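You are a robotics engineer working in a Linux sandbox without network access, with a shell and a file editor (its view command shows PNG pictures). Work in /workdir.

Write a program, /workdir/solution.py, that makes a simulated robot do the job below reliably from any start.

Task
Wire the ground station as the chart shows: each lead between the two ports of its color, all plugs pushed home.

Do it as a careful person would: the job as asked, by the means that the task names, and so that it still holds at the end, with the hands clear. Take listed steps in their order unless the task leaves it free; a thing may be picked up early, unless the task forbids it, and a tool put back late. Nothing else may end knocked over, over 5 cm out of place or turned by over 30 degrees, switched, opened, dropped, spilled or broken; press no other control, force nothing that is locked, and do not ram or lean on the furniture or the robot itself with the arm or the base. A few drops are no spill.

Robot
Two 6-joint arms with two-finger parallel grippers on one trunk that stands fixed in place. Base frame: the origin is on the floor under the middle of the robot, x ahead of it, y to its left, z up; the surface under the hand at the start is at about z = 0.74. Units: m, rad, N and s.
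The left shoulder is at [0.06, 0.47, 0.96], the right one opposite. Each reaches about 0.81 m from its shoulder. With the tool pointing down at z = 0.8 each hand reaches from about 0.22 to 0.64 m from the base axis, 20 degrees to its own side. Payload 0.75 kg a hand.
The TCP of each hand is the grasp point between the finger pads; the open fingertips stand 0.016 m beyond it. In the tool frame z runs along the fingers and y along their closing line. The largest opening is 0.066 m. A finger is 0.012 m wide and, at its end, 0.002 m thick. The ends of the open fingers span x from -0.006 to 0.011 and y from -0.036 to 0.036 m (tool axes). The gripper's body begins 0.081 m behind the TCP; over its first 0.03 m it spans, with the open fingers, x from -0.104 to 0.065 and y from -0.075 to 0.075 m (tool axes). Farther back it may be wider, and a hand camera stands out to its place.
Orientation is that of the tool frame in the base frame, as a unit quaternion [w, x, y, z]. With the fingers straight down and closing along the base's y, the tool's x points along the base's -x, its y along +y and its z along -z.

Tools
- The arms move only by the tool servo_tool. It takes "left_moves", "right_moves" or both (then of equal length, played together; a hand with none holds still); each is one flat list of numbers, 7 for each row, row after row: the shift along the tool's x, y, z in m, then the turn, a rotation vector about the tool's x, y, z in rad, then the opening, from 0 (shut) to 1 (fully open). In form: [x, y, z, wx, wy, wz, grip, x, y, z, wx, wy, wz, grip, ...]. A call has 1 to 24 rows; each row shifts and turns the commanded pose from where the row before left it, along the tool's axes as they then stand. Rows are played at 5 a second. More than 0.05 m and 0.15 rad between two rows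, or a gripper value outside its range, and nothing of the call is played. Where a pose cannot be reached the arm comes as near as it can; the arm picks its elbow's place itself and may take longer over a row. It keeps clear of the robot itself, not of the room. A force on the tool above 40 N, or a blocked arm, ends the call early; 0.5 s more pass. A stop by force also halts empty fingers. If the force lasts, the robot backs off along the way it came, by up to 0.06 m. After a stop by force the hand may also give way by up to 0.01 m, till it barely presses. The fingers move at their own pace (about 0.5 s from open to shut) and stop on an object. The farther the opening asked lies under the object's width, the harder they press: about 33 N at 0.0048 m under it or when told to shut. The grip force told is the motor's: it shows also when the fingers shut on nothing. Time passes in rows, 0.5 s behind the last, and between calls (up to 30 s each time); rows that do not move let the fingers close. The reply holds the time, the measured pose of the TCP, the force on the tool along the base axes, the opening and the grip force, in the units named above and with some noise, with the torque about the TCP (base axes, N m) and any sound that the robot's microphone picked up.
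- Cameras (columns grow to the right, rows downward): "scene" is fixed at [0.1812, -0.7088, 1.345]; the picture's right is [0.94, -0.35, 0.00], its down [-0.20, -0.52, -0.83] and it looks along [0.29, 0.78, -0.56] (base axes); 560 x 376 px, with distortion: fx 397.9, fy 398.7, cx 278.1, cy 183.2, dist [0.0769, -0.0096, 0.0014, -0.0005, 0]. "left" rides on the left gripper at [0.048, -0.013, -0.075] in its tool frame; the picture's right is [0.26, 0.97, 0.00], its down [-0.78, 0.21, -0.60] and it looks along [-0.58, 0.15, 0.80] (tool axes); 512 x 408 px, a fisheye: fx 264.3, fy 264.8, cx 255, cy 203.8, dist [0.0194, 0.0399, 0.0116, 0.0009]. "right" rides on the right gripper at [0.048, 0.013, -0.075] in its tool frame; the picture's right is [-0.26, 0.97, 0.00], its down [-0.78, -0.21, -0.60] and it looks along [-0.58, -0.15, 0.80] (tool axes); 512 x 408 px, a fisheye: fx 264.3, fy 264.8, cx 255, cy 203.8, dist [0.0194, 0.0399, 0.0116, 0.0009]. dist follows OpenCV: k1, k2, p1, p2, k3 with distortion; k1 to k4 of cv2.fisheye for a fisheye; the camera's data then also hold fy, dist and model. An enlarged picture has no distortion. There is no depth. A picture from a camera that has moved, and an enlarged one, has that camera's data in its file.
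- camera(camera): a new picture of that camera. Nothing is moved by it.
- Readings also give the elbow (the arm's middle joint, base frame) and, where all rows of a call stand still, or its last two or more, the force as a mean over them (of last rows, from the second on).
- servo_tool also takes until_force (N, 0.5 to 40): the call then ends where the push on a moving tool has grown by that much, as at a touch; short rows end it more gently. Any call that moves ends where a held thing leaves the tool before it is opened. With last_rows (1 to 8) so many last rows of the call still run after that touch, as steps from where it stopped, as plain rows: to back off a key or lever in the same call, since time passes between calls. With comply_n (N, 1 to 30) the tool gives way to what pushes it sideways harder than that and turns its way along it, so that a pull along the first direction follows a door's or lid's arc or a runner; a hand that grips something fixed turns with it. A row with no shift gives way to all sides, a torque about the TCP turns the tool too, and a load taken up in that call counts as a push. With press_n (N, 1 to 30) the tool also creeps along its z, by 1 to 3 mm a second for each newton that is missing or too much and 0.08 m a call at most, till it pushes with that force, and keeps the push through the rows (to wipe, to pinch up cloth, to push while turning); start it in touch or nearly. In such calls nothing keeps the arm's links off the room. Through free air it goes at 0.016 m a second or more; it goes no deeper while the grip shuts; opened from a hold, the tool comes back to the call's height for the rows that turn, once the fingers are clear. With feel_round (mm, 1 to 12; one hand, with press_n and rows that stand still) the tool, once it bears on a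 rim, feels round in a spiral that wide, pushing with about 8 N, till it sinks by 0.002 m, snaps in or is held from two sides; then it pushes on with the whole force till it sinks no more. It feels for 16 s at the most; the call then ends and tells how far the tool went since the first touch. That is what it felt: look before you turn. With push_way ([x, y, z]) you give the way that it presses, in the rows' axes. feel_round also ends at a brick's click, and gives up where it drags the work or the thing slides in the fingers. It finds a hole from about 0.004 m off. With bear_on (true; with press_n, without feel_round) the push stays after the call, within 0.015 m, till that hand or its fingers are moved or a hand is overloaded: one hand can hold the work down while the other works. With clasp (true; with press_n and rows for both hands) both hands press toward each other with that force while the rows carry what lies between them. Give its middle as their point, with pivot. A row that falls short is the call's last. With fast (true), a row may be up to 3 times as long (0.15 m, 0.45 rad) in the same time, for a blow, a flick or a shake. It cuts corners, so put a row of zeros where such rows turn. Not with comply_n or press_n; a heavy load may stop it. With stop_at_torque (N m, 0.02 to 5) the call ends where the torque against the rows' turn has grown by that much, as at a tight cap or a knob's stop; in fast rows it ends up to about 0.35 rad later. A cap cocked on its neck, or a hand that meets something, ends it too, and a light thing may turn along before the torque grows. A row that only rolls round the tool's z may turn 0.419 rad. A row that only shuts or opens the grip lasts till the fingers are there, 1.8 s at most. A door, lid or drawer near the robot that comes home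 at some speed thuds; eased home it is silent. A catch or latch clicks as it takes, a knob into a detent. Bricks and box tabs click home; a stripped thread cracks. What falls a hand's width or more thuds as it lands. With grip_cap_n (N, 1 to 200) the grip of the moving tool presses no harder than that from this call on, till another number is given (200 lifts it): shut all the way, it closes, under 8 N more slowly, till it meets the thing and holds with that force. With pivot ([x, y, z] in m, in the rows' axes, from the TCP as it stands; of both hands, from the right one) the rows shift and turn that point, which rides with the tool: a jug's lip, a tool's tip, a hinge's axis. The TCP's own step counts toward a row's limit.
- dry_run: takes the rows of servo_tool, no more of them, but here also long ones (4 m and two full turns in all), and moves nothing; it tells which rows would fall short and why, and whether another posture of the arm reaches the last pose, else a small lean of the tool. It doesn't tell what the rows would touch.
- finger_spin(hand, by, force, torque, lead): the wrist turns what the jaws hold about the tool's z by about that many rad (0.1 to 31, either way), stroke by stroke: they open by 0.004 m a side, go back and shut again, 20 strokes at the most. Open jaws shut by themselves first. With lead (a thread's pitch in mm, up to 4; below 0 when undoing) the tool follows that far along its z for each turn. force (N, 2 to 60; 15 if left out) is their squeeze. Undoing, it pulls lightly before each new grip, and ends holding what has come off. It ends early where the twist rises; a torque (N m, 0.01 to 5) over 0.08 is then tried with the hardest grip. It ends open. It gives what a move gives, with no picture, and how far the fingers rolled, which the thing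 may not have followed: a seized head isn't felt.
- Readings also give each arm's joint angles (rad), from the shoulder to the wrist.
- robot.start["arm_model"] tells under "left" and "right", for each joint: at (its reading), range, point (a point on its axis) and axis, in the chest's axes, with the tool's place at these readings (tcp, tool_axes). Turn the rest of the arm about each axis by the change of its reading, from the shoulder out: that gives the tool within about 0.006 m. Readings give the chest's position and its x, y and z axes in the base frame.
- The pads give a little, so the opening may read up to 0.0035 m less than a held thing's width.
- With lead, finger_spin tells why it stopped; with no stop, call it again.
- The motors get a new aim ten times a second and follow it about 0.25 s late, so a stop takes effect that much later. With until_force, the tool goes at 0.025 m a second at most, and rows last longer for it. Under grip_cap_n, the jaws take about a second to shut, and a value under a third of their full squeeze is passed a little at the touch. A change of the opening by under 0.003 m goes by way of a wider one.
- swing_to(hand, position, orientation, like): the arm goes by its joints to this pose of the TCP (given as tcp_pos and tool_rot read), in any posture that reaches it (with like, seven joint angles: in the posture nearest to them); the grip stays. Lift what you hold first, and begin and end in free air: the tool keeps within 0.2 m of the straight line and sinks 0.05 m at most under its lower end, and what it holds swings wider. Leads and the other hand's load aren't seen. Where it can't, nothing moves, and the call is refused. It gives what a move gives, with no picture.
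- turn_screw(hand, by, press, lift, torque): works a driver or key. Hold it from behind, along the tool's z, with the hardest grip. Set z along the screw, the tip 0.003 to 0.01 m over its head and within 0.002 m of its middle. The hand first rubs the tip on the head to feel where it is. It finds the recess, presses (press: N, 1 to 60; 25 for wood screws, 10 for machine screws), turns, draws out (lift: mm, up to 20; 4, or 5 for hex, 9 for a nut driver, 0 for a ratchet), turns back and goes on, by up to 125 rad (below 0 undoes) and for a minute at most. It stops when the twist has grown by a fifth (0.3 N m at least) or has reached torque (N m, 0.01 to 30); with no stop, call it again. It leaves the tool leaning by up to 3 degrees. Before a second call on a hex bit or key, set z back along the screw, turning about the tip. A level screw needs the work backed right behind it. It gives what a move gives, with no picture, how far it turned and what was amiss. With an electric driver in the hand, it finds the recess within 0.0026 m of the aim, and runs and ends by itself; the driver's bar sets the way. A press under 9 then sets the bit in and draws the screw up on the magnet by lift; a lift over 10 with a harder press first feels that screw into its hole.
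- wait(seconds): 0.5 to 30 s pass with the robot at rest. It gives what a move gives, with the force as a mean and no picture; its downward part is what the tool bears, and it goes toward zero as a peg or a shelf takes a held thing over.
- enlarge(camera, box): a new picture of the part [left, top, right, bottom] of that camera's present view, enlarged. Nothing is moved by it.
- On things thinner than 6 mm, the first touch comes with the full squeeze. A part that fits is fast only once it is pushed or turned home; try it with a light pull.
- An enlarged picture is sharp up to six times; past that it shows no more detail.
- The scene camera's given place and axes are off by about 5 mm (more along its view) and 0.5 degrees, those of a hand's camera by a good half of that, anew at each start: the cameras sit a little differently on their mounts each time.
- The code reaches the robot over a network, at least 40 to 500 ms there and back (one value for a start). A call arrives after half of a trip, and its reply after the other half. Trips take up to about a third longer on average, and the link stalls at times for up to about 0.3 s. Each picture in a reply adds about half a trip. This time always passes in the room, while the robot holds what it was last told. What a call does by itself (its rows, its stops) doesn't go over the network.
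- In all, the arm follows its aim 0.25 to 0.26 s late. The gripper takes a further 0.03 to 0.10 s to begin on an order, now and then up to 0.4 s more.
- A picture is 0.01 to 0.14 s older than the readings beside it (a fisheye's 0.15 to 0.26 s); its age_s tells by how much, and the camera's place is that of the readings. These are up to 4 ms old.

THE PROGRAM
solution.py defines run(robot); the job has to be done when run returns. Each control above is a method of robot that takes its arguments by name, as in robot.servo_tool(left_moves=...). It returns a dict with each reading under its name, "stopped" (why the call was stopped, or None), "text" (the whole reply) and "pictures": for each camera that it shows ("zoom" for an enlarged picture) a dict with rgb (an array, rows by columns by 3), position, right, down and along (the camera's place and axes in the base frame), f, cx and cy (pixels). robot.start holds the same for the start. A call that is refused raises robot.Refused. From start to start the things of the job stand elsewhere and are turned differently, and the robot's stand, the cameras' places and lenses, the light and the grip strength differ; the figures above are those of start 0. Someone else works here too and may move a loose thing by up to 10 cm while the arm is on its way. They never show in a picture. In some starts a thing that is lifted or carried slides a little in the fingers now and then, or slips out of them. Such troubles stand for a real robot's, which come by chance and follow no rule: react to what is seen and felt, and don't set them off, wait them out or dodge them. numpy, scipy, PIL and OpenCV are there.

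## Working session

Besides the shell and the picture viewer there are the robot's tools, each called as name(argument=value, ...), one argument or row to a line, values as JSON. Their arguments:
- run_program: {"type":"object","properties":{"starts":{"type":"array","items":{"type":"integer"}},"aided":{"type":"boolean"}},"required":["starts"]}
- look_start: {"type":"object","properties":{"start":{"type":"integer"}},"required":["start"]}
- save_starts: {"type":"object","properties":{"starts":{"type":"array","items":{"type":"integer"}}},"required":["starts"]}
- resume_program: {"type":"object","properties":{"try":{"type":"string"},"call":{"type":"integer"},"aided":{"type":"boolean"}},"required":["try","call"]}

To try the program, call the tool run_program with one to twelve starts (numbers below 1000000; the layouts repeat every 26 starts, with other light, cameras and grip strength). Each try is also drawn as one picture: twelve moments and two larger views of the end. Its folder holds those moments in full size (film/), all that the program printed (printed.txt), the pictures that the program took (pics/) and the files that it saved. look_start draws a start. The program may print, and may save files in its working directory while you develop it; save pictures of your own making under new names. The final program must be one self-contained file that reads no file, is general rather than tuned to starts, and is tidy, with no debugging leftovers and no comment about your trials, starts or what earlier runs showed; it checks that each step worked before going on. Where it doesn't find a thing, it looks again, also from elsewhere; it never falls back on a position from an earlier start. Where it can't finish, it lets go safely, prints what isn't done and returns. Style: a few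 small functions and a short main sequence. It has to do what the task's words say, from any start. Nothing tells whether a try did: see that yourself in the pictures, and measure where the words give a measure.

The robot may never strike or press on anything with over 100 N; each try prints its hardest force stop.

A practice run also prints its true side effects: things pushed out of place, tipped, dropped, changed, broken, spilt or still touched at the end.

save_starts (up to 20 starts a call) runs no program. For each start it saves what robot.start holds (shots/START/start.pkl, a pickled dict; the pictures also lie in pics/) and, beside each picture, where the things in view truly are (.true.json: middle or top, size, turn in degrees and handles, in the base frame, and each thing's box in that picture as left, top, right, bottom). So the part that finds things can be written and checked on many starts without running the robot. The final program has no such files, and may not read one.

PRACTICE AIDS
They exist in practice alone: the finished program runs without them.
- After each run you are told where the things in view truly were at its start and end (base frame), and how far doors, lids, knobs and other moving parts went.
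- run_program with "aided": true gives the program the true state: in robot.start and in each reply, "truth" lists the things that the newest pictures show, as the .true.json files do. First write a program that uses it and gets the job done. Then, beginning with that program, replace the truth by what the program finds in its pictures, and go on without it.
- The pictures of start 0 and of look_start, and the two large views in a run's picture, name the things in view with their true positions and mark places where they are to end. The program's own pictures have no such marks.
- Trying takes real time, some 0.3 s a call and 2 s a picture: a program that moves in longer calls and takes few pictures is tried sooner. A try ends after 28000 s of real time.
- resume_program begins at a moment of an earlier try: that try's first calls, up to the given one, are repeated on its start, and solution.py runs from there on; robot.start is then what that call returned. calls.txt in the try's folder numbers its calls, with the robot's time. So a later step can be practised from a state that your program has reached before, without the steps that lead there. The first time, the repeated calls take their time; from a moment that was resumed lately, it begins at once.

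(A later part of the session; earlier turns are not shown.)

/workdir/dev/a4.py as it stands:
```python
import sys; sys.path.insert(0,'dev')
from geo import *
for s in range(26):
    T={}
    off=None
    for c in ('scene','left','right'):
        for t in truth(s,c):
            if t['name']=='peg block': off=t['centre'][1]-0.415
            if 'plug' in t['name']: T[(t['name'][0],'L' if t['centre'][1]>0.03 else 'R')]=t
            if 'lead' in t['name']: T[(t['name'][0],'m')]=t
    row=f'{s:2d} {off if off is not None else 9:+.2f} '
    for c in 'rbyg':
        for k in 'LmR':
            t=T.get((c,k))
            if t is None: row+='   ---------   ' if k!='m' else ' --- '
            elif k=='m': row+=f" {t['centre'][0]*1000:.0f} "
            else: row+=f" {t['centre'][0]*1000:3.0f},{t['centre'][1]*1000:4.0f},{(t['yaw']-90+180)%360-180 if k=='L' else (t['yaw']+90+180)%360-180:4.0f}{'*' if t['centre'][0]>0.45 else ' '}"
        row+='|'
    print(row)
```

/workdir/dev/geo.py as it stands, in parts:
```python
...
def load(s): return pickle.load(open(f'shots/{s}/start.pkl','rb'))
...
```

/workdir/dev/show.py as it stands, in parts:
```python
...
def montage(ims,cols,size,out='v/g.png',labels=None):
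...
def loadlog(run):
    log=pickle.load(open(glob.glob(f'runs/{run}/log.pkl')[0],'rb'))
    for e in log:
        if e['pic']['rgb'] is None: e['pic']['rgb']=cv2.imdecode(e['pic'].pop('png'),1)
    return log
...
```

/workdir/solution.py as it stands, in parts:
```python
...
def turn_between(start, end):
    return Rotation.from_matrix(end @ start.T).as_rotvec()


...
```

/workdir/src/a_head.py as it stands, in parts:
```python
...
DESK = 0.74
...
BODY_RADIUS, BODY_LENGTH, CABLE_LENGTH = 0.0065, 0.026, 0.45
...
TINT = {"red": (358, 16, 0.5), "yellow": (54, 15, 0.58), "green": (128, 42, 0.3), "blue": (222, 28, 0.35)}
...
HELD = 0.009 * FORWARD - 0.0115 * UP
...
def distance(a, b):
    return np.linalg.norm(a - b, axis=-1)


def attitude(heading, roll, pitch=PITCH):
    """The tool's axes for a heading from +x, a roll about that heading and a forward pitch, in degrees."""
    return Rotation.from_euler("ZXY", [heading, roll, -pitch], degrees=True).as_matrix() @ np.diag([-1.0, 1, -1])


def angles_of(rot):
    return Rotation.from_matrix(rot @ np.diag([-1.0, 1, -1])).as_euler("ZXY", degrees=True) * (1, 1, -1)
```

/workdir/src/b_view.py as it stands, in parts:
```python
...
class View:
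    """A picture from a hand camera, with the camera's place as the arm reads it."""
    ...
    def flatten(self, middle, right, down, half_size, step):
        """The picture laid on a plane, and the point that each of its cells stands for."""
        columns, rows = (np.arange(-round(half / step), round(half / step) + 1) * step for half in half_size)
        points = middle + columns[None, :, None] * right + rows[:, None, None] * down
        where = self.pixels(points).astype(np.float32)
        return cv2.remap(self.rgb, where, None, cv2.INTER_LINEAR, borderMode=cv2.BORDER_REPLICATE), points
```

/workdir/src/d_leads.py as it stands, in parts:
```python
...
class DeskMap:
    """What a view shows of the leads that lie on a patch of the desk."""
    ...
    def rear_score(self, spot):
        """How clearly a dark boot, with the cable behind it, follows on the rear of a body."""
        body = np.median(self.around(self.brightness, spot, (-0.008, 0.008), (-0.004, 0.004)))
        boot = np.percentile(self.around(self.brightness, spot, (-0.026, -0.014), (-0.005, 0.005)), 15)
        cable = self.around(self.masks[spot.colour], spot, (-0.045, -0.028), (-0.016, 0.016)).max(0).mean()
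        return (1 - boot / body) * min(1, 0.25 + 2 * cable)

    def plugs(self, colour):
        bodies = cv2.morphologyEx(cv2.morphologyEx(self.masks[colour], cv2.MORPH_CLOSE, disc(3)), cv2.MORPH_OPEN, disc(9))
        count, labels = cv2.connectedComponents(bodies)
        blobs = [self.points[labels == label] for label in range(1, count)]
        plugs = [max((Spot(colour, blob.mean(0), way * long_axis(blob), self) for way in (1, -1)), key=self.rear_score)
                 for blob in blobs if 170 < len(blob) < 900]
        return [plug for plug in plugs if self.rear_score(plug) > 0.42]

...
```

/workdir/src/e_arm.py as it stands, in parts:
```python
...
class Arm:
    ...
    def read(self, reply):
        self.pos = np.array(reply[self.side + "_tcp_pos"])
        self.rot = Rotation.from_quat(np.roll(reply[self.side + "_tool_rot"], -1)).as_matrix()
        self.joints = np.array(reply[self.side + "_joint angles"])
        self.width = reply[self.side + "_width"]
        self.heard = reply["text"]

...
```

```bash
cd /workdir; cat src/f_work.py src/z_hook.py; cat dev/l.py dev/show.py; ls dev runs
```

```text
# ---------------------------------------------------------------- the work

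@dataclass
class Port:
    box: str
    label: str
    colour: str
    place: np.ndarray
    views: dict = field(default_factory=dict)  # for each arm that reaches it: place, skew and attitude, as that arm has them
    plugged: bool = False
    failures: int = 0


def find_boxes(arms):
    """The rough middle of each box's front, from views along the desk."""
    best = {box: (0.0, None) for box in CHART}
    for x, rise, first in ((0.34, 0.14, 0.3), (0.3, 0.12, 0.36), (0.36, 0.16, 0.33)):
        for arm in arms:
            for y in np.arange(first, -0.01, -0.12) * arm.sign:
                arm.move((x, y, DESK + rise), attitude(0, 0, 20))
                found = spot_faces(arm.look(np.array([x + 0.2, y, DESK + PORT_HEIGHT]), 130))
                best = {box: max(best[box], found[box], key=lambda match: match[0]) for box in CHART}
            arm.park()
        if all(score > 0.55 for score, _ in best.values()):
            break
    return {box: middle for box, (score, middle) in best.items() if score > 0.5}


def measure_box(arm, box, middle, rot):
    """The middle and the skew of a box's front, seen from close by at the attitude for plugging in."""
    for back, aside in ((0.11, 0), (0.13, 0), (0.12, 0.015), (0.12, -0.015)):
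        arm.move((middle[0] - back, middle[1] + aside, DESK + 0.08), rot)
        arm.move(arm.aim[0] + (0.01, 0, -0.02))
        view = arm.look(middle, 110)
        score, rough = spot_faces(view)[box]
        if score > 0.45:
            score, seen, skew = fit_face(view, box, rough)
            if score > 0.6:
                return arm.pos + skew.T @ (seen - arm.pos), skew
    return None


def survey(arms):
    """All ports, each measured by the arms that can plug into it."""
    boxes = find_boxes(arms)
    offsets = (Y * PORT_SPACING / 2, -Y * PORT_SPACING / 2)
    ports = {box: [Port(box, *marking, middle + offset) for marking, offset in zip(CHART[box], offsets)]
             for box, middle in boxes.items()}
    for arm in arms:
        for box, middle in sorted(boxes.items(), key=lambda item: -arm.sign * item[1][1]):
            rot = attitude(0, -arm.sign * np.clip(150 * (0.12 - arm.sign * middle[1]), 0, 20))
            in_reach = [arm.reaches(port.place - BODY_LENGTH / 2 * X - rot @ HELD, rot) for port in ports[box]]
            measured = measure_box(arm, box, middle, rot) if any(in_reach) else None
            for port, offset, reached in zip(ports[box], offsets, in_reach):
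                if measured and reached:
                    port.place = measured[0] + offset
                    port.views[arm] = port.place, measured[1], rot
        arm.park()
    return [port for pair in ports.values() for port in pair if port.views]


def loose_plugs(arms, ports, shift):
    """The plugs that lie on the desk, each from the view that was nearest to it."""
    front, found = np.median([port.place[0] for port in ports]), []
    for arm in arms:
        for x, pitch in ((0.29, 0), (0.35, 15)):
            arm.move(np.array([x, 0.22 * arm.sign, DESK + 0.23]) + shift * (1, arm.sign, 1), attitude(0, 0, pitch))
            desk = DeskMap(arm.look(), np.array([front - 0.17, arm.pos[1]]), (0.21, 0.36))
            camera = desk.view.place
            for colour in TINT:
                bodies = [port.place - BODY_LENGTH / 2 * X for port in ports if port.plugged and port.colour == colour]
                hidden = [camera + (body - camera) * (camera[2] - DESK - BODY_RADIUS) / (camera[2] - body[2]) for body in bodies]
                found += [plug for plug in desk.plugs(colour)
                          if plug.centre[0] < front + 0.025 and all(distance(plug.centre, p) > 0.045 for p in hidden)]
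        arm.park()
    plugs = []
    for plug in sorted(found, key=lambda plug: distance(plug.centre, plug.seen_in.view.place)):
        if all(other.colour != plug.colour or distance(other.centre, plug.centre) > 0.06 for other in plugs):
            plugs.append(plug)
    return plugs


def grasp_attitude(arm, spot, ports, most_roll=20):
    """How the arm can take hold of a spot, rolled away from the boxes as little as need be; None if it cannot."""
    heading = np.degrees(np.arctan2(spot.axis[1], spot.axis[0]))
    near = min(ports, key=lambda port: abs(port.place[1] - spot.centre[1]))
    if abs(heading) > 135 or any(port.plugged and distance(port.place - 0.02 * X, spot.centre) < 0.075 for port in ports):
        return None
    for roll in sorted(np.arange(-most_roll, most_roll + 1, 10), key=abs):
        rot = attitude(heading, roll)
        pos = spot.centre - rot @ HELD
        if (pos + CORNERS @ rot.T)[:, 0].max() < near.place[0] - 0.012 and arm.reaches(pos, rot):
            return rot
    return None


def hover(arm, spot, rot, locate):
    """Brings the hand over a spot, and finds the spot anew in the view from there."""
    for _ in range(4):
        arm.move(spot.centre - rot @ HELD - 0.1 * rot[:, 2], rot)
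        nearer = locate(DeskMap(arm.look(), spot.centre, (0.14, 0.14)), spot)
        if nearer is None:
            break
        if distance(nearer.centre, spot.centre) < 0.04:
            return nearer
        spot = nearer
    raise Trouble(f"the {spot.colour} lead was not where it had been seen")


def nearest_plug(desk, spot):
    return min(desk.plugs(spot.colour), key=lambda plug: distance(plug.centre, spot.centre), default=None)


def nearest_cable(desk, spot):
    bit = next(desk.cable(spot.colour, spot.centre), None)
    return bit and Spot(bit.colour, bit.centre, bit.axis * np.sign(bit.axis @ spot.axis))


def close_on(arm, spot, rot):
    """Lowers the fingers on both sides of a spot till their tips rest on the desk, and shuts them."""
    pos = spot.centre - rot @ HELD
    arm.settle(pos + 0.02 * rot @ UP, rot, 0.0015)
    arm.nudge(pos - 0.004 * Z, rot, learn=False)
    arm.grip(0)


def held_plug(arm, colour, view=None):
    """The plug in the fingers, as the hand's camera has it."""
    guess = Spot(colour, arm.pos + arm.rot @ HELD, arm.rot @ FORWARD)
    plug = fit_body(view or arm.look(guess.centre, 60), guess) if 0.008 < arm.width < 0.015 else None
    if plug is None or distance(plug.centre, guess.centre) > 0.015:
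        raise Trouble(f"the {colour} plug is not in the fingers")
    ahead, aside, above = np.array([FORWARD, Y, UP]) @ arm.rot.T @ (plug.centre - guess.centre)
    if not (-0.007 < ahead < 0.007 and above > -0.007 and plug.axis @ guess.axis > np.cos(np.radians(15))):
        raise Trouble(f"the {colour} plug sits badly in the fingers")
    return plug


def pick_up(arm, plug, ports):
    """Takes a plug from the desk. Returns None, or the plug as now seen if the hand cannot get at it."""
    arm.opening = NARROW
    plug = hover(arm, plug, grasp_attitude(arm, plug, ports), nearest_plug)
    for _ in range(3):
        rot = grasp_attitude(arm, plug, ports)
        if rot is None:
            return plug
        arm.move(plug.centre - rot @ HELD + 0.028 * rot @ UP, rot)
        nearer = fit_body(arm.look(plug.centre, 70), plug)
        if nearer is None:
            raise Trouble(f"the {plug.colour} plug did not show from close by")
        agreed = distance(nearer.centre, plug.centre) < 0.012 and nearer.axis @ plug.axis > 0.98
        plug = Spot(plug.colour, nearer.centre, unit(nearer.axis * (1, 1, 0)))
        if agreed:
            break
    rot = attitude(np.degrees(np.arctan2(plug.axis[1], plug.axis[0])), angles_of(rot)[1])
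    close_on(arm, plug, rot)
    arm.move(arm.aim[0] + 0.045 * rot @ UP - 0.02 * plug.axis, step=0.015)
    held_plug(arm, plug.colour)
    return None


def line_up(arm, port):
    """Carries the held plug to its port. Returns the tool's pose for the pin's tip to be at the hole."""
    place, skew, rot = port.views[arm]
    clear = place[0] - 0.11
    arm.move((min(arm.aim[0][0], clear), arm.aim[0][1], CARRY_HEIGHT))
    arm.move((clear, place[1], CARRY_HEIGHT), rot)
    pin = BODY_LENGTH / 2 + PIN_LENGTH[port.colour]
    goal = place - pin * X - rot @ HELD
    for attempt in range(5):
        viewpoint = goal - 0.017 * X - 0.004 * arm.sign * rot[:, 1]
        if attempt == 0:
            arm.move(viewpoint - 0.01 * X, rot)
        arm.settle(viewpoint, rot, 0.0015)
        view = arm.look(arm.pos + arm.rot @ (HELD + 0.012 * FORWARD), 60)
        plug = held_plug(arm, port.colour, view)
        score, hole = find_mark(view, port.box, HOLE_RADIUS[port.colour], arm.pos + skew @ (place - arm.pos), skew, 0.008)
        if score > 0.55:
            place = arm.pos + skew.T @ (hole - arm.pos)
        correction = turn(np.cross(plug.axis, skew @ X))
        rot, goal = correction @ arm.rot, place - skew.T @ correction @ (plug.centre + pin * plug.axis - arm.pos)
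        NOTE('line', score=score, turn=np.degrees(turn_between(arm.rot, rot)), off=(goal - 0.017 * X - 0.004 * arm.sign * rot[:, 1] - arm.pos) * 1000, hole=(place - port.views[arm][0]) * 1000)
        if score > 0.55 and plug.axis @ skew @ X > np.cos(np.radians(2.5)) and distance(goal - 0.017 * X, arm.pos) < 0.008:
            return goal, rot
    raise Trouble(f"the port {port.box} {port.label} did not show in front of the plug")


def push_home(arm, port, goal, rot):
    """Feeds the pin into the hole, feeling for it if need be, and pushes till the plug snaps in."""
    arm.settle(goal - 0.004 * X, rot, 0.0007)
    NOTE('before', err=(arm.pos - goal) * 1000, colour=port.colour)
    arm.nudge(goal + 0.007 * X, rot, learn=False)
    NOTE('in', err=(arm.pos - goal) * 1000, colour=port.colour)
    if arm.pos[0] < goal[0] + 0.003:
        arm.play([arm.aim], press_n=8, feel_round=4, push_way=list(arm.aim[1].T @ X))
        NOTE('felt', err=(arm.pos - goal) * 1000, colour=port.colour)
    line, snapped = arm.pos, "snap" in arm.heard
    for _ in range(14):
        was_home = snapped
        sideways = np.clip(0.6 * (line - arm.pos), -0.001, 0.001) * (0, 1, 1)
        arm.play([(arm.aim[0] + 0.002 * X + sideways, turn(0.7 * turn_between(arm.rot, rot)) @ arm.aim[1])])
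        snapped = snapped or "snap" in arm.heard
        NOTE('push', err=(arm.pos - goal) * 1000, colour=port.colour)
        if was_home:
            return
    raise Trouble(f"the {port.colour} plug did not snap into {port.box} {port.label}")


def plug_in(arm, port):
    push_home(arm, port, *line_up(arm, port))
    arm.move(arm.pos, arm.rot)
    arm.grip(NARROW)
    arm.move(arm.aim[0] + 0.035 * arm.rot @ UP - 0.012 * X, step=0.015)
    port.plugged = True


def let_go(arm, ports):
    """Lays down whatever the fingers hold, clear of the boxes."""
    if arm.opening == 0:
        pos, rot = arm.pos, attitude(angles_of(arm.rot)[0], 0)
        clear = min(pos[0], min(port.place[0] for port in ports) - 0.11)
        arm.move((clear, *pos[1:]), arm.rot, step=0.015)
        arm.move((clear, pos[1], DESK + 0.02), rot, step=0.015)
        arm.grip(NARROW)


def plan_tug(arms, plug, port, ports):
    """The arm, the bit of cable, the attitude and the drag that bring a plug to where it can be picked up."""
    anchors = [other.place - 0.04 * X for other in ports if other.plugged and other.colour == plug.colour]
    ends = [np.array([x, y, plug.centre[2]]) for x in np.arange(0.26, 0.43, 0.04) for y in np.arange(-0.36, 0.37, 0.04)]
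    for bit in plug.seen_in.cable(plug.colour, plug.centre):
        length = distance(bit.centre, plug.centre)
        if plug.seen_in.crowded(bit) or length < 0.04:
            continue
        for arm, way in ((arm, way) for arm in arms for way in (1, -1)):
            spot = Spot(bit.colour, bit.centre, way * bit.axis)
            rot = grasp_attitude(arm, Spot(bit.colour, bit.centre + 0.012 * X, spot.axis), ports, 30)
            if rot is None:
                continue
            for end in sorted(ends, key=lambda end: distance(end, bit.centre)):
                drawn = Spot(plug.colour, end + (length + 0.04) * unit(plug.centre - end), unit(plug.centre - end))
                level = attitude(angles_of(rot)[0], 0)
                if (distance(end, plug.centre) > length + 0.06 and arm.reaches(end - level @ HELD, level)
                        and all(distance(end, anchor) < CABLE_LENGTH - length for anchor in anchors)
                        and any(grasp_attitude(other, drawn, ports, 0) is not None for other in port.views)):
                    return arm, spot, rot, end
    raise Trouble(f"the {plug.colour} lead offers no hold")


def tug(arm, spot, rot, end, ports):
    """Takes a lead by its cable and drags it along the desk."""
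    arm.opening = NARROW
    spot = hover(arm, spot, rot, nearest_cable)
    for _ in range(2):
        rot = grasp_attitude(arm, spot, ports, 30)
        if rot is None:
            raise Trouble(f"the {spot.colour} cable lies out of reach")
        arm.move(spot.centre - rot @ HELD + 0.028 * rot @ UP, rot)
        spot = nearest_cable(DeskMap(arm.look(), spot.centre, (0.04, 0.04)), spot) or spot
    close_on(arm, spot, rot)
    arm.move(arm.aim[0] + 0.03 * rot @ UP, step=0.015)
    arm.move((*end[:2], DESK + 0.04), attitude(angles_of(rot)[0], 0), step=0.015)


def port_for(plug, ports):
    """Of the free ports of a plug's colour, the one on the side that it points to."""
    free = [port for port in ports if port.colour == plug.colour and not port.plugged]
    return max(free, key=lambda port: port.place[1] * plug.axis[1], default=None)


def arm_for(plug, port, ports):
    arms = sorted(port.views, key=lambda arm: distance(arm.shoulder, plug.centre))
    return next((arm for arm in arms if grasp_attitude(arm, plug, ports) is not None), None)


def urgency(plug, ports):
    """Plugs near the boxes come first, before cables hang there; those that are awkward for now can wait."""
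    port = port_for(plug, ports)
    out_of_reach = plug.centre[0] < port.place[0] - 0.08 and arm_for(plug, port, ports) is None
    return plug.centre[0] - 0.15 * plug.seen_in.crowded(plug) - 0.3 * out_of_reach - 0.1 * port.failures


def handle(arms, plug, ports):
    """Plugs a plug in, or draws it to a better place if it cannot be picked up where it lies."""
    port = port_for(plug, ports)
    arm = arm_for(plug, port, ports) if port.failures % 3 < 2 else None
    NOTE('handle', colour=plug.colour, at=plug.centre, port=port.box + port.label, arm=arm and arm.side)
    try:
        if arm:
            awkward = pick_up(arm, plug, ports)
            if awkward is None:
                return plug_in(arm, port)
            arm.park()
        port.failures += port.failures % 3 == 2
        arm, *drag = plan_tug(arms, plug, port, ports)
        NOTE('tug', arm=arm.side, at=drag[0].centre, angles=angles_of(drag[1]), end=drag[2])
        tug(arm, *drag, ports)
    except Trouble as trouble:
        print(trouble)
        port.failures += 1
    finally:
        if arm:
            let_go(arm, ports)
            arm.park()


def run(robot):
    arms = [Arm(robot, side) for side in ("left", "right")]
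    for arm in arms:
        arm.park()
    ports = survey(arms)
    misses = 0
    for _ in range(MAX_ROUNDS):
        if all(port.plugged for port in ports) or misses == len(SHIFTS):
            break
        plugs = [plug for plug in loose_plugs(arms, ports, SHIFTS[misses]) if port_for(plug, ports)]
        misses = 0 if plugs else misses + 1
        if plugs:
            handle(arms, max(plugs, key=lambda plug: urgency(plug, ports)), ports)
    print("not plugged in:", [port.box + " " + port.label for port in ports if not port.plugged])


MAX_ROUNDS = 3
SHIFTS = np.array([(0, 0, 0), (0.03, -0.1, 0), (-0.03, 0.1, 0.03), (0.05, -0.05, -0.05)])


# ======================================================== development hooks
import pickle, sys, traceback
np.set_printoptions(precision=3, suppress=True, linewidth=200)
LOG, STATE = [], dict(calls=0, reply=None, moved=None, arm=None)
def fmt(v):
    if isinstance(v, np.ndarray): return '[' + ' '.join(f'{x:.3f}' if np.abs(v).max() < 0.8 and np.abs(v).max() > 0.2 and len(v) == 3 and abs(v[2] - 0.76) < 0.06 else f'{x:.1f}' for x in v) + ']'
    return f'{v:.2f}' if isinstance(v, float) else str(v)
def true_plug(colour, pos):
    t = [t for t in (STATE['reply'].get('truth') or []) if t['name'] == colour + ' plug']
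    return min(t, key=lambda t: distance(np.array(t['centre']), pos), default=None)
def NOTE(tag, **k):
    extra = ''
    if tag in ('before', 'in', 'felt', 'push'):
        a, r = STATE['arm'], STATE['moved']; t = true_plug(k.pop('colour'), a.pos)
        extra = f" F{fmt(np.array(r[a.side + '_wrist_force']))} w{a.width * 1000:.1f} {r.get('heard') or ''}" + (f" true {t['centre']} {t['yaw']} {t['tilt']}" if t else '')
        if tag == 'felt': extra += ' | ' + ' '.join(l for l in r['text'].split('\n') if ':' not in l or 'stop' in l or 'fe' in l[:3])[:300]
    print(f"{STATE['calls']:4d}", tag, ' '.join(f'{n}={fmt(v)}' for n, v in k.items()) + extra)
class Proxy:
    def __init__(self, robot): self._r = robot; self.start = robot.start; self.Refused = robot.Refused
    def __getattr__(self, name):
        f = getattr(self._r, name)
        def call(**k):
            r = f(**k); STATE['calls'] += 1; STATE['reply'] = r
            if name == 'servo_tool': STATE['moved'] = r
            else: STATE['pic'] = next(iter(r['pictures'].values()))
            return r
        return call
_look = Arm.look
def look(self, *a):
    v = _look(self, *a); STATE['arm'] = self
    LOG.append(dict(tag=sys._getframe(1).f_code.co_name, call=STATE['calls'], side=self.side, pic=STATE['pic'], balance=self.balance, truth=STATE['reply'].get('truth'), pos=self.pos, rot=self.rot, width=self.width))
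    return v
Arm.look = look
_fit = fit_body
def fit_body(view, guess):
    p = _fit(view, guess); a = STATE['arm']; t = true_plug(guess.colour, guess.centre)
    LOG[-1].update(guess=(guess.colour, guess.centre, guess.axis), fit=p and (p.centre, p.axis))
    if p:
        B = np.array([FORWARD, Y, UP]) @ a.rot.T; ax = B @ p.axis
        NOTE('  fit', tool=B @ (p.centre - a.pos - a.rot @ HELD) * 1000, yaw_pitch=np.degrees(ax[1:]), w=a.width * 1000, true=t and (t['centre'], t['yaw'], t['tilt']))
    else: NOTE('  fit failed')
    return p
_run = run
def run(robot):
    try: _run(Proxy(robot))
    except Exception: traceback.print_exc(file=sys.stdout)
    finally:
        for e in LOG: e['pic'] = dict(e['pic'], rgb=None, png=cv2.imencode('.png', e['pic']['rgb'])[1])
        pickle.dump(LOG, open('log.pkl', 'wb'))
import sys,pickle,time; sys.path.insert(0,'dev')
import glob
exec(''.join(open(f).read() for f in sorted(glob.glob('src/[a-y]_*.py'))))
from show import montage,loadlog
np.set_printoptions(precision=3,suppress=True,linewidth=200)
def NOTE(*a,**k): pass
import sys,pickle,cv2,numpy as np,glob
def montage(ims,cols,size,out='v/g.png',labels=None):
    tiles=[]; H=max(int(size*im.shape[0]/im.shape[1]) for im in ims); H=min(H,int(size*1.6))
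    for i,im in enumerate(ims):
        if im.ndim==2: im=np.dstack([im]*3)
        im=np.clip(im,0,255).astype(np.uint8); s=min(size/im.shape[1],H/im.shape[0]); im=cv2.resize(im,None,fx=s,fy=s,interpolation=cv2.INTER_AREA if s<1 else cv2.INTER_CUBIC)
        c=np.zeros((H,size,3),np.uint8); c[:im.shape[0],:im.shape[1]]=im[:H,:size]
        if labels: cv2.putText(c,str(labels[i]),(4,15),0,0.5,(255,0,255),2)
        tiles.append(c)
    while len(tiles)%cols: tiles.append(tiles[0]*0)
    cv2.imwrite(out,np.vstack([np.hstack(tiles[i:i+cols]) for i in range(0,len(tiles),cols)])[:,:,::-1])
def loadlog(run):
    log=pickle.load(open(glob.glob(f'runs/{run}/log.pkl')[0],'rb'))
    for e in log:
        if e['pic']['rgb'] is None: e['pic']['rgb']=cv2.imdecode(e['pic'].pop('png'),1)
    return log
if __name__=='__main__':
    # show.py cols size run lo hi [tags]
    cols,size,run,lo,hi=int(sys.argv[1]),int(sys.argv[2]),sys.argv[3],int(sys.argv[4]),int(sys.argv[5]); ims=[]; labels=[]
    for e in loadlog(run):
        if lo<=e['call']<=hi and (len(sys.argv)<7 or any(t in e['tag'] for t in sys.argv[6].split(','))): ims.append(e['pic']['rgb'][::-1,::-1]); labels.append(f"{e['call']} {e['side'][0]} {e['tag']}")
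    montage(ims,cols,size,'v/g.png',labels)
dev:
a1.py
a2.py
a3.py
a4.py
arm1.py
e1.py
e2.py
e3.py
e4.py
e5.py
e6.py
e7.py
e8.py
f1.py
f2.py
f3.py
geo.py
h1.py
ik.py
l.py
lib0.py
p1.py
p2.py
show.py

runs:
002_start1
004_start0
005_start0
006_start0
007_start0
008_start0
009_start1
009_start10
009_start18
009_start5
010_start0
010_start1
010_start18
010_start20
011_start0
012_start0
```

```bash
cd /workdir; cat runs/012_start0/printed.txt | head -50; sed -n 1,200p runs/012_start0/calls.txt | cut -c1-200 | tail -70; python3 - <<'E'
import pickle
s=pickle.load(open('shots/0/start.pkl','rb'))
import pprint
pprint.pprint(s['arm_model'],width=200,compact=True)
E
cat dev/ik.py; python3 dev/a4.py
```

```text
  78 handle colour=red at=[0.478 0.355 0.747] port=RECEIVERDC arm=None
  78 tug arm=left at=[0.474 0.297 0.746] angles=[76.5 -20.0 30.0] end=[0.380 0.280 0.747]
 117 handle colour=yellow at=[0.471 -0.247 0.747] port=RECORDERIN arm=None
 117 tug arm=right at=[0.465 -0.179 0.746] angles=[89.5 -30.0 30.0] end=[0.380 -0.120 0.747]
 159 handle colour=yellow at=[0.441 -0.050 0.746] port=RECORDERIN arm=left
 171 tug arm=left at=[0.442 -0.091 0.746] angles=[-107.9 30.0 30.0] end=[0.340 -0.080 0.746]
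not plugged in: ['RECEIVER DC', 'RECEIVER AV', 'POWER A', 'POWER B', 'RECORDER IN', 'RECORDER OUT', 'MONITOR DC', 'MONITOR AV']
126 129.3 s camera
127 130.3 s servo_tool
128 131.4 s servo_tool
129 132.4 s servo_tool
130 133.5 s servo_tool
131 134.9 s servo_tool
132 136.2 s servo_tool
133 137.4 s servo_tool
134 138.3 s servo_tool
135 140.2 s servo_tool
136 141.6 s servo_tool
137 142.8 s servo_tool
138 143.7 s servo_tool
139 144.8 s servo_tool
140 145.8 s servo_tool
141 149.3 s servo_tool
142 150.5 s servo_tool
143 151.2 s servo_tool
144 151.3 s camera
145 152.6 s servo_tool
146 153.3 s servo_tool
147 153.4 s camera
148 154.4 s servo_tool
149 155.6 s servo_tool
150 156.9 s servo_tool
151 158.1 s servo_tool
152 158.8 s servo_tool
153 158.8 s camera
154 160.2 s servo_tool
155 160.9 s servo_tool
156 161.0 s camera
157 161.9 s servo_tool
158 163.0 s servo_tool
159 164.4 s servo_tool
160 168.1 s servo_tool
161 168.9 s servo_tool
162 168.9 s camera
163 170.0 s servo_tool
164 170.7 s servo_tool
165 170.8 s camera
166 172.2 s servo_tool
167 172.9 s servo_tool
168 173.0 s camera
169 173.8 s servo_tool
170 174.7 s servo_tool
171 178.6 s servo_tool
172 183.9 s servo_tool
173 184.7 s servo_tool
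174 184.7 s camera
175 186.1 s servo_tool
176 186.9 s servo_tool
177 186.9 s camera
178 187.7 s servo_tool
179 188.4 s servo_tool
180 188.5 s camera
181 189.6 s servo_tool
182 190.5 s servo_tool
183 191.5 s servo_tool
184 192.2 s servo_tool
185 193.0 s servo_tool
186 194.5 s servo_tool
187 195.5 s servo_tool
188 196.6 s servo_tool
189 198.4 s servo_tool
190 199.1 s servo_tool
191 200.1 s servo_tool
192 201.0 s servo_tool
193 202.2 s servo_tool
194 203.1 s servo_tool
195 208.0 s servo_tool
{'left': {'at': [0.74718, 0.29426, 0.0, 1.42768, 0.00157, 1.44077, 0.74246],
          'axis': [[0.0, 0.0, -1.0], [0.6795, 0.7336, 0.0], [0.0, 0.0, 0.0], [0.6795, 0.7336, 0.0], [-0.7253, 0.6718, 0.1505], [0.6794, 0.7338, -0.0015], [0.0165, -0.0133, 0.9998]],
          'point': [[0.06, 0.47, -0.048], [0.06, 0.47, 0.0], [0.06, 0.47, 0.0], [0.1656, 0.3721, 0.2698], [0.3107, 0.2378, 0.2397], [0.3832, 0.1706, 0.2247], [0.3815, 0.172, 0.1199]],
          'range': [[-3.05433, 3.05433], [-1.81514, 1.22173], [0.0, 0.0], [0.03491, 3.10669], [-3.05433, 3.05433], [-1.8326, 2.19911], [-3.05433, 3.05433]],
          'slides': [False, False, False, False, False, False, False],
          'tcp': [0.38, 0.1733, 0.025],
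          'tool_axes': [[-0.9999, 0.0035, 0.0158], [0.0037, 0.9999, 0.0132], [-0.0157, 0.0133, -0.9998]]},
 'right': {'at': [0.91316, 0.32865, 0.0, 1.37724, 0.00087, 1.45648, 0.90617],
           'axis': [[0.0, 0.0, 1.0], [-0.7914, 0.6113, 0.0], [0.0, 0.0, 0.0], [-0.7914, 0.6113, 0.0], [0.6057, 0.7842, -0.1347], [-0.7913, 0.6114, 0.0009], [-0.0133, -0.0159, -0.9998]],
           'point': [[0.06, -0.47, -0.0481], [0.06, -0.47, 0.0], [0.06, -0.47, 0.0], [0.1536, -0.3488, 0.2647], [0.2748, -0.1919, 0.2378], [0.3354, -0.1135, 0.2243], [0.334, -0.1152, 0.1196]],
           'range': [[-3.05433, 3.05433], [-1.81514, 1.22173], [0.0, 0.0], [0.03491, 3.10669], [-3.05433, 3.05433], [-1.8326, 2.19911], [-3.05433, 3.05433]],
           'slides': [False, False, False, False, False, False, False],
           'tcp': [0.3328, -0.1167, 0.0246],
           'tool_axes': [[-0.9999, -0.0059, 0.0126], [-0.0061, 0.9999, -0.0158], [-0.0125, -0.0159, -0.9998]]}}
import pickle,numpy as np
from scipy.spatial.transform import Rotation
np.set_printoptions(precision=2,suppress=True)
for e in pickle.load(open('runs/010_start18/log.pkl','rb'))[::3]:
    sh=np.array([0.06,0.47 if e['side']=='left' else -0.47,0.96])
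    w=e['pos']-0.2*e['rot'][:,2]-sh; d=np.linalg.norm(w)
    dip=np.arccos(min(1,d/0.606))-np.arcsin(w[2]/d)
    fore=Rotation.from_euler('ZY',[np.arctan2(w[1],w[0]),dip+np.pi/2]).as_matrix()
    print(e['side'],round(d,3),Rotation.from_matrix(fore.T@e['rot']).as_euler('ZYZ'),e['joints'])
 0 +0.00  488, 363,  87* 430  369,-104, -92 | 330, 217,  87  315  303,-277, -93 | 417, 247,  91  439  458,-251, -86*| 311, 308,  84  284  256,-189, -96 |
 1 +0.00  291, 364,  97  318  377,-113, -60 | 313, 225, 107  357  357,-243, -85 | 477, 272,  85* 457  436,-226, -95 | 248, 250,  89  242  236,-250, -91 |
 2 +9.00  343, 366, 100  405  467,-112, -76*| 392, 361,  85  349  304,-124, -98 | 402, 269,  80  357  332,-224, -89 | 334, 244,  85  355  375,-247, -90 |
 3 +0.05  450, 408,  80  407  367, -80, -97 | 340, 264,  95  358  379,-230, -85 | 473, 315,  87* 461  446,-184, -93 | 315, 368,  87  302  289,-132, -93 |
 4 +0.00  444, 335, -97  418  389,-159,  83 | 299, 263,  92  305  317,-221, -80 | 319, 338, 100  371  433,-147, -77 | 289, 184,  81  291  305,-309, -87 |
 5 +0.00  423, 313,  97  445  496,-173, -77*| 339, 312,  88  331  324,-183, -92 | 515, 209,  78* 463  394,-276,-108 | 275, 350,  90  276  278,-150, -90 |
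 6 +0.05  481, 350,  77* 427  372,-133,-103 | 362, 354,  87  346  332,-140, -93 | 498, 240,  77* 442  384,-247,-103 | 281, 329,  89  277  272,-171, -91 |
 7 +0.00  491, 275,  95* 454  394,-201, -97 | 345, 359,  97  379  419,-132, -82 | 415, 220, 100  456  487,-274, -81*| 272, 345,  90  273  274,-155, -90 |
 8 +0.00  296, 371,  96  318  348,-122, -82 | 333, 246,  84  326  324,-248, -89 | 390, 208,  97  422  451,-288, -83*| 245, 188,  91  248  251,-312, -89 |
 9 +0.00  364, 327,  97  403  468,-157, -71*| 236, 340,  92  258  281,-152, -88 | 490, 273,  81* 443  395,-218, -95 | 284, 254,  76  248  251,-237, -85 |
10 +9.00  522, 262,  83* 493  464,-230, -97*| 439, 373,  78  385  333,-111,-102 | 348, 358,  99  389  427,-135, -81 | 249, 253,  90  247  245,-247, -90 |
11 +0.00  369, 281,  90  366  377,-214, -87 | 340, 349,  93  366  392,-144, -84 | 500, 323,  84* 474  446,-174, -96 | 274, 199,  96  300  325,-298, -84 |
12 +0.00  374, 352,  98  433  507,-127, -75*| 460, 219,  46* 386  360,-244,-104 | 405, 270,  77  429  465,-224, -83*| 343, 240,  84  315  287,-257, -96 |
13 -0.05  317, 270,  97  349  381,-219, -85 | 424, 284,  79  360  313,-194, -92 | 411, 157,  85  410  419,-343, -88 | 241, 172,  97  273  304,-324, -83 |
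14 -0.10  467, 161,  80* 417  369,-321, -98 | 485,  83,  79* 428  367,-394,-102 | 406, 132,  93  436  456,-365, -86*| 308, 194,  87  296  284,-305, -93 |
15 +0.05  287, 442, 101  336  385, -44, -79 | 306, 281,  92  313  322,-214, -88 | 490, 277,  79* 442  392,-213,-101 | 233, 366,  91  237  240,-134, -89 |
16 +0.10  333, 407,  94  350  368, -87, -86 | 296, 290,  98  328  363,-201, -82 | 401, 401,  93  414  424, -99, -87 | 281, 473,  88  271  262, -27, -92 |
17 +0.00  479, 281, 103* 430  374,-171, -87 | 394, 338,  81  354  317,-151, -99 | 426, 237,  84  420  417,-263, -91 | 282, 321,  89  275  269,-179, -91 |
18 -0.10  490, 216,  76* 447  445,-273, -82 | 467, 109,  75* 411  351,-363, -99 | 321, 198, 103  393  461,-277, -82*| 227, 133,  90  226  225,-367, -90 |
19 +0.00  418, 311,  98  452  487,-179, -82*| 295, 274, 100  325  332,-212, -85 | 336, 326, 101  384  430,-165, -79 | 261, 244, 101  331  378,-232, -91 |
20 +0.10  515, 430,  85* 494  473, -64, -95*| 330, 362,  92  338  348,-133, -88 | 455, 388,  82* 423  389,-108, -98 | 245, 352,  95  268  291,-146, -85 |
21 +0.00  406, 310,  97  435  463,-180, -83*| 304, 259,  91  306  310,-236, -89 | 513, 240,  80* 453  402,-244, -90 | 235, 284,  95  255  275,-214, -85 |
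22 +9.00  488, 221,  78* 426  381,-257, -95 | 301, 349,  98  350  389,-134, -84 | 439, 262,  87  437  443,-233, -92 | 331, 423,  92  331  344, -73, -82 |
23 +9.00  389, 260,  86  371  353,-234, -94 | 425, 311,  87  410  398,-183, -93 | 444, 220,  96  470  494,-277, -84*| 352, 318,  80  309  265,-175,-100 |
24 +0.00  303, 341, 101  350  396,-146, -79 | 325, 181,  85  301  280,-312, -95 | 495, 299,  85* 473  448,-198, -95 | 247, 257,  90  245  243,-243, -90 |
25 +0.05  308, 365, 101  350  398,-120, -84 | 440, 371,  78  379  333,-110, -95 | 456, 246,  79* 396  366,-239, -84 | 242, 257,  89  237  233,-243, -91 |
```

View /workdir/start0/pics/000_scene.png

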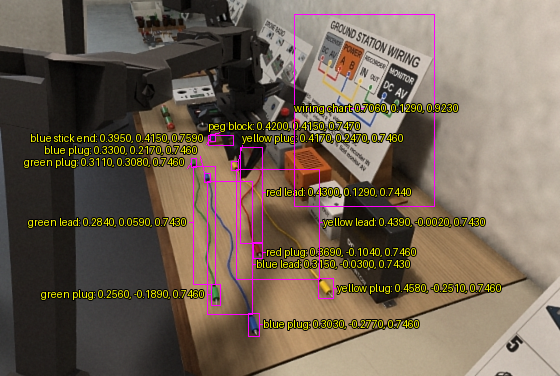

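```bash
cd /workdir; cat > dev/r1.py <<'E'
exec(open('dev/l.py').read())
def ik(side,pos,rot):
    sh=np.array([0.06,0.47*side,0.96])
    w=pos-0.2*rot[:,2]-sh; d=np.linalg.norm(w)
    dip=np.arccos(min(1,d/0.606))-np.arcsin(w[2]/d)
    fore=Rotation.from_euler('ZY',[np.arctan2(w[1],w[0]),dip+np.pi/2]).as_matrix()
    return d,Rotation.from_matrix(fore.T@rot).as_euler('ZYZ')
if __name__=='__main__':
  for e in loadlog('012_start0'):
    if e['call']>75: print(e['call'],e['side'],e['tag'],e['pos'],angles_of(e['rot']),*ik(1 if e['side']=='left' else -1,e['pos'],e['rot']))
  rot=attitude(89.5,-30)
  for dz in (0,0.03,0.1): print(ik(-1,np.array([0.465,-0.179,0.746])-rot@HELD-dz*rot[:,2],rot))
E
python3 dev/r1.py
```

```text
81 left hover [0.427 0.249 0.841] [ 76.983 -19.982  29.732] 0.4201980238336311 [ 0.732  1.043 -2.688]
84 left tug [0.46  0.287 0.788] [ 77.738 -20.079  29.669] 0.41768284901476016 [ 0.834  0.893 -2.736]
87 left tug [0.46  0.288 0.786] [ 77.958 -19.882  29.689] 0.4179927986362126 [ 0.832  0.893 -2.736]
102 left loose_plugs [0.288 0.223 0.972] [-0.115  0.     0.229] 0.3965568815528846 [ 0.003  1.273 -0.825]
105 left loose_plugs [0.345 0.221 0.972] [-0.356 -0.069 14.819] 0.3983612156881144 [ 0.21   1.086 -0.891]
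111 right loose_plugs [ 0.287 -0.224  0.971] [-0.     0.344 -0.115] 0.3947635865659437 [0.006 1.269 0.819]
114 right loose_plugs [ 0.346 -0.221  0.971] [ 0.173  0.44  14.819] 0.39758745068078066 [-0.205  1.079  0.89 ]
120 right hover [ 0.398 -0.242  0.858] [ 76.111 -26.149  26.271] 0.294711722423025 [ 0.062  0.075 -0.905]
123 right tug [ 0.434 -0.208  0.802] [ 76.434 -15.843  26.31 ] 0.3587017895735895 [ 0.728  0.211 -1.529]
126 right tug [ 0.431 -0.207  0.803] [72.06  -5.801 25.742] 0.3767381175126244 [ 0.624  0.397 -1.303]
144 left loose_plugs [0.289 0.224 0.971] [-0.    -0.115  0.229] 0.3964923949084067 [ 0.002  1.27  -0.823]
147 left loose_plugs [0.348 0.221 0.973] [-0.385 -0.296 14.933] 0.3996090912099803 [ 0.207  1.083 -0.885]
153 right loose_plugs [ 0.293 -0.193  0.999] [-15.27   -4.132  -4.073] 0.44972463121336975 [0.033 1.49  1.119]
156 right loose_plugs [ 0.349 -0.204  0.999] [-14.992  -3.442  10.873] 0.45029166517471364 [-0.201  1.359  1.139]
162 left hover [0.425 0.006 0.847] [-75.737   0.246  29.746] 0.504059853209858 [-0.384  0.672  0.748]
165 left hover [ 0.413 -0.057  0.845] [-76.039   0.087  29.626] 0.5449980515091651 [-0.285  0.765  0.568]
168 left hover [ 0.356 -0.152  0.844] [-76.011   0.193  29.403] 0.5956582831403435 [-0.132  0.985  0.277]
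174 left hover [ 0.412 -0.019  0.835] [-108.191   30.048   29.909] 0.4750038003974696 [-0.653  0.313  1.707]
177 left tug [ 0.431 -0.072  0.783] [-114.391   29.876   29.539] 0.5335979582653565 [-0.634  0.423  1.744]
180 left tug [ 0.43  -0.073  0.783] [-115.123   30.177   29.723] 0.5338787129527351 [-0.656  0.425  1.776]
(np.float64(0.36537196704120156), array([2.322, 0.287, 2.841]))
(np.float64(0.3440097454222298), array([2.253, 0.285, 2.897]))
(np.float64(0.2999724039295256), array([ 1.93 ,  0.27 , -3.096]))
```

```bash
cd /workdir; cat src/[a-y]_*.py > solution.py; cat >> solution.py <<'E'

def run(robot):
    import pickle
    s=pickle.load(open('/workdir/shots/0/start.pkl','rb')) if False else None
    np.set_printoptions(precision=3,suppress=True)
    print(robot.start.keys())
    r=robot.camera(camera='right')
    st=robot.start
    pos=np.array(st['right_tcp_pos']); rot=Rotation.from_quat(np.roll(st['right_tool_rot'],-1)).as_matrix()
    print(pos,angles_of(rot))
    R=attitude(89.5,-30); P=np.array([0.465,-0.179,0.746])-R@HELD-0.1*R[:,2]
    first,last=angles_of(rot),angles_of(R); n=20
    poses=[(pos+(P-pos)*k,attitude(*first+(last-first)*k)) for k in np.arange(1,n+1)/n]
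    rows=[]; a=(pos,rot)
    for p,q in poses:
        rows.append([*a[1].T@(p-a[0]),*a[1].T@turn_between(a[1],q),0.4]); a=(p,q)
    d=robot.dry_run(right_moves=np.ravel(rows).tolist())
    print({k:v for k,v in d.items() if k not in('truth','pictures')})
    d=robot.servo_tool(right_moves=np.ravel(rows).tolist())
    print({k:v for k,v in d.items() if k not in('truth','pictures')})
    d=robot.dry_run(right_moves=[0,0,-0.02,0,0,0,0.4])
    print({k:v for k,v in d.items() if k not in('truth','pictures')})
E
```

```text
(no output)
```

resume_program(
  try="012_start0",
  call=117,
  aided=true,
)

```text
start 0: the program ran to its end; ended at 124 s after 4 calls; force stops 0; side effects: none; picture: runs/013_start0/film.png
truly, at the start (base frame, m): red lead middle [0.43, 0.129, 0.744]; red plug middle [0.488, 0.363, 0.746], turned 177.0 degrees; red plug middle [0.369, -0.104, 0.746], turned 178.0 degrees; blue lead middle [0.315, -0.03, 0.743]; blue plug middle [0.33, 0.217, 0.746], turned 177.0 degrees; blue plug middle [0.303, -0.277, 0.746], turned 177.0 degrees; yellow lead middle [0.439, -0.002, 0.743]; yellow plug middle [0.417, 0.247, 0.746], turned -179.0 degrees; yellow plug middle [0.458, -0.251, 0.746], turned -176.0 degrees; green lead middle [0.284, 0.059, 0.743]; green plug middle [0.311, 0.308, 0.746], turned 174.0 degrees; green plug middle [0.256, -0.189, 0.746], turned 174.0 degrees; blue stick end middle [0.395, 0.415, 0.759], turned -90.0 degrees; blue stick end middle [0.445, 0.415, 0.759], turned -90.0 degrees; peg block middle [0.42, 0.415, 0.747], turned -90.0 degrees; wiring chart middle [0.706, 0.129, 0.923], turned -89.0 degrees
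truly, at the end (base frame, m): red lead middle [0.396, 0.117, 0.743]; red plug middle [0.399, 0.362, 0.746], turned 175.0 degrees; red plug middle [0.362, -0.126, 0.746], turned 164.0 degrees; blue lead middle [0.315, -0.03, 0.743]; blue plug middle [0.33, 0.217, 0.746], turned 177.0 degrees; blue plug middle [0.303, -0.277, 0.746], turned 177.0 degrees; yellow lead middle [0.439, -0.002, 0.743]; yellow plug middle [0.417, 0.247, 0.746], turned -179.0 degrees; yellow plug middle [0.458, -0.251, 0.746], turned -175.0 degrees; green lead middle [0.284, 0.059, 0.743]; green plug middle [0.311, 0.308, 0.746], turned 174.0 degrees; green plug middle [0.256, -0.189, 0.746], turned 174.0 degrees; blue stick end middle [0.395, 0.415, 0.759], turned -90.0 degrees; peg block middle [0.42, 0.415, 0.747], turned -90.0 degrees; blue stick end middle [0.445, 0.415, 0.759], turned -90.0 degrees; stick gimbal middle [0.38, 0.485, 0.762], turned -90.0 degrees
7  0.971] [0.002 0.458 0.458]
{'stopped': None, 'text': "right hand would fall short: row 18, 19, 20 (row 18: the arm can't take that pose from this posture; short by 0.009 m and 0.087 rad; another posture of the arm reaches the last pose)", 'right hand would fall short': "row 18, 19, 20 (row 18: the arm can't take that pose from this posture; short by 0.009 m and 0.087 rad; another posture of the arm reaches the last pose)"}
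{'stopped': None, 'text': "time: 124.4\nleft_tcp_pos: [0.2896, 0.2986, 0.9703]\nleft_tool_rot: [0.002, 0.0, 1.0, -0.002]\nleft_wrist_force: [0.5, -1.0, -0.2]\nleft_ft_torque: [0.0, 0.02, 0.06]\nleft_width: 0.0659\nleft_finger_force: 0.1\nleft_joint angles: [0.642, -0.192, 0.0, 2.089, 0.0, 1.241, 0.641]\nleft_elbow: [0.0609, 0.469, 1.266]\nright_tcp_pos: [0.3957, -0.2453, 0.8551]\nright_tool_rot: [0.304, -0.627, 0.716, -0.036]\nright_wrist_force: [0.1, 1.1, 0.7]\nright_ft_torque: [0.01, 0.07, -0.01]\nright_width: 0.0259\nright_finger_force: 0.1\nright_joint angles: [0.585, 0.129, 0.0, 2.328, 0.155, 0.063, -1.007]\nright_elbow: [0.1419, -0.4162, 1.25]\nright hand out of reach, approached as far as the arm can: row 18 (row 18: the arm can't take that pose from this posture; short by 0.009 m and 0.087 rad)\nright joints allow a turn about the tool's z of: [4.538, -2.094]\nchest position: [-0.0002, 0.0, 0.9598]\nchest axes: [[1.0, 0.0, 0.0], [0.0, 1.0, 0.0], [0.0, 0.0, 1.0]]", 'time': 124.4, 'left_tcp_pos': [0.2896, 0.2986, 0.9703], 'left_tool_rot': [0.002, 0.0, 1.0, -0.002], 'left_wrist_force': [0.5, -1.0, -0.2], 'left_ft_torque': [0.0, 0.02, 0.06], 'left_width': 0.0659, 'left_finger_force': 0.1, 'left_joint angles': [0.642, -0.192, 0.0, 2.089, 0.0, 1.241, 0.641], 'left_elbow': [0.0609, 0.469, 1.266], 'right_tcp_pos': [0.3957, -0.2453, 0.8551], 'right_tool_rot': [0.304, -0.627, 0.716, -0.036], 'right_wrist_force': [0.1, 1.1, 0.7], 'right_ft_torque': [0.01, 0.07, -0.01], 'right_width': 0.0259, 'right_finger_force': 0.1, 'right_joint angles': [0.585, 0.129, 0.0, 2.328, 0.155, 0.063, -1.007], 'right_elbow': [0.1419, -0.4162, 1.25], 'right hand out of reach, approached as far as the arm can': "row 18 (row 18: the arm can't take that pose from this posture; short by 0.009 m and 0.087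 rad)", "right joints allow a turn about the tool's z of": [4.538, -2.094], 'chest position': [-0.0002, 0.0, 0.9598], 'chest axes': [[1.0, 0.0, 0.0], [0.0, 1.0, 0.0], [0.0, 0.0, 1.0]]}
{'stopped': None, 'text': 'every row is in reach', 'every row is in reach': ''}
```

```bash
cd /workdir; cat > dev/r2.py <<'E'
exec(open('dev/l.py').read())
ims=[]
for e in loadlog('012_start0'):
    if e['tag']=='loose_plugs' and e['call']>140:
        v=View(e['pic'],e['balance']); d=DeskMap(v,np.array([0.36,e['pos'][1]]),(0.21,0.36))
        rgb,_=v.flatten(np.r_[0.36,e['pos'][1],DESK+BODY_RADIUS],X,Y,(0.21,0.36),0.001); im=(rgb*255).clip(0,255).astype(np.uint8).copy()
        for c in TINT:
            for p in d.plugs(c):
                print(e['call'],c,p.centre,p.axis,round(d.rear_score(p),2),distance(p.centre[:2],v.place[:2]).round(3))
                cv2.circle(im,tuple(int(q) for q in ((p.centre-d.points[0,0])[:2]/0.001)),22,(255,0,255),1)
        ims.append(im[::-1])
montage(ims,4,421)
E
python3 dev/r2.py
```

```text
144 red [0.39  0.352 0.746] [ 0.162  0.987 -0.   ] 0.72 0.205
144 yellow [ 0.441 -0.051  0.746] [ 0.233 -0.972  0.   ] 0.82 0.329
144 yellow [0.405 0.272 0.747] [-0.149  0.989  0.   ] 0.74 0.175
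144 green [0.305 0.297 0.746] [ 0.085  0.996 -0.   ] 0.72 0.108
144 blue [0.325 0.209 0.746] [-0.  1. -0.] 0.73 0.085
147 red [0.391 0.354 0.747] [0.121 0.993 0.   ] 0.78 0.182
147 yellow [0.406 0.272 0.747] [-0.127  0.992 -0.   ] 0.75 0.139
153 red [ 0.376 -0.128  0.747] [-0.315 -0.949  0.   ] 0.78 0.126
153 yellow [ 0.382 -0.197  0.746] [-0.565 -0.825  0.   ] 0.67 0.13
153 green [ 0.268 -0.186  0.746] [-0.154 -0.988  0.   ] 0.68 0.025
153 blue [ 0.311 -0.278  0.746] [-0.11  -0.994  0.   ] 0.79 0.127
156 red [ 0.377 -0.122  0.746] [-0.329 -0.944 -0.   ] 0.75 0.098
156 yellow [ 0.383 -0.19   0.746] [-0.566 -0.825  0.   ] 0.84 0.091
156 blue [ 0.313 -0.272  0.746] [-0.067 -0.998 -0.   ] 0.79 0.101
```

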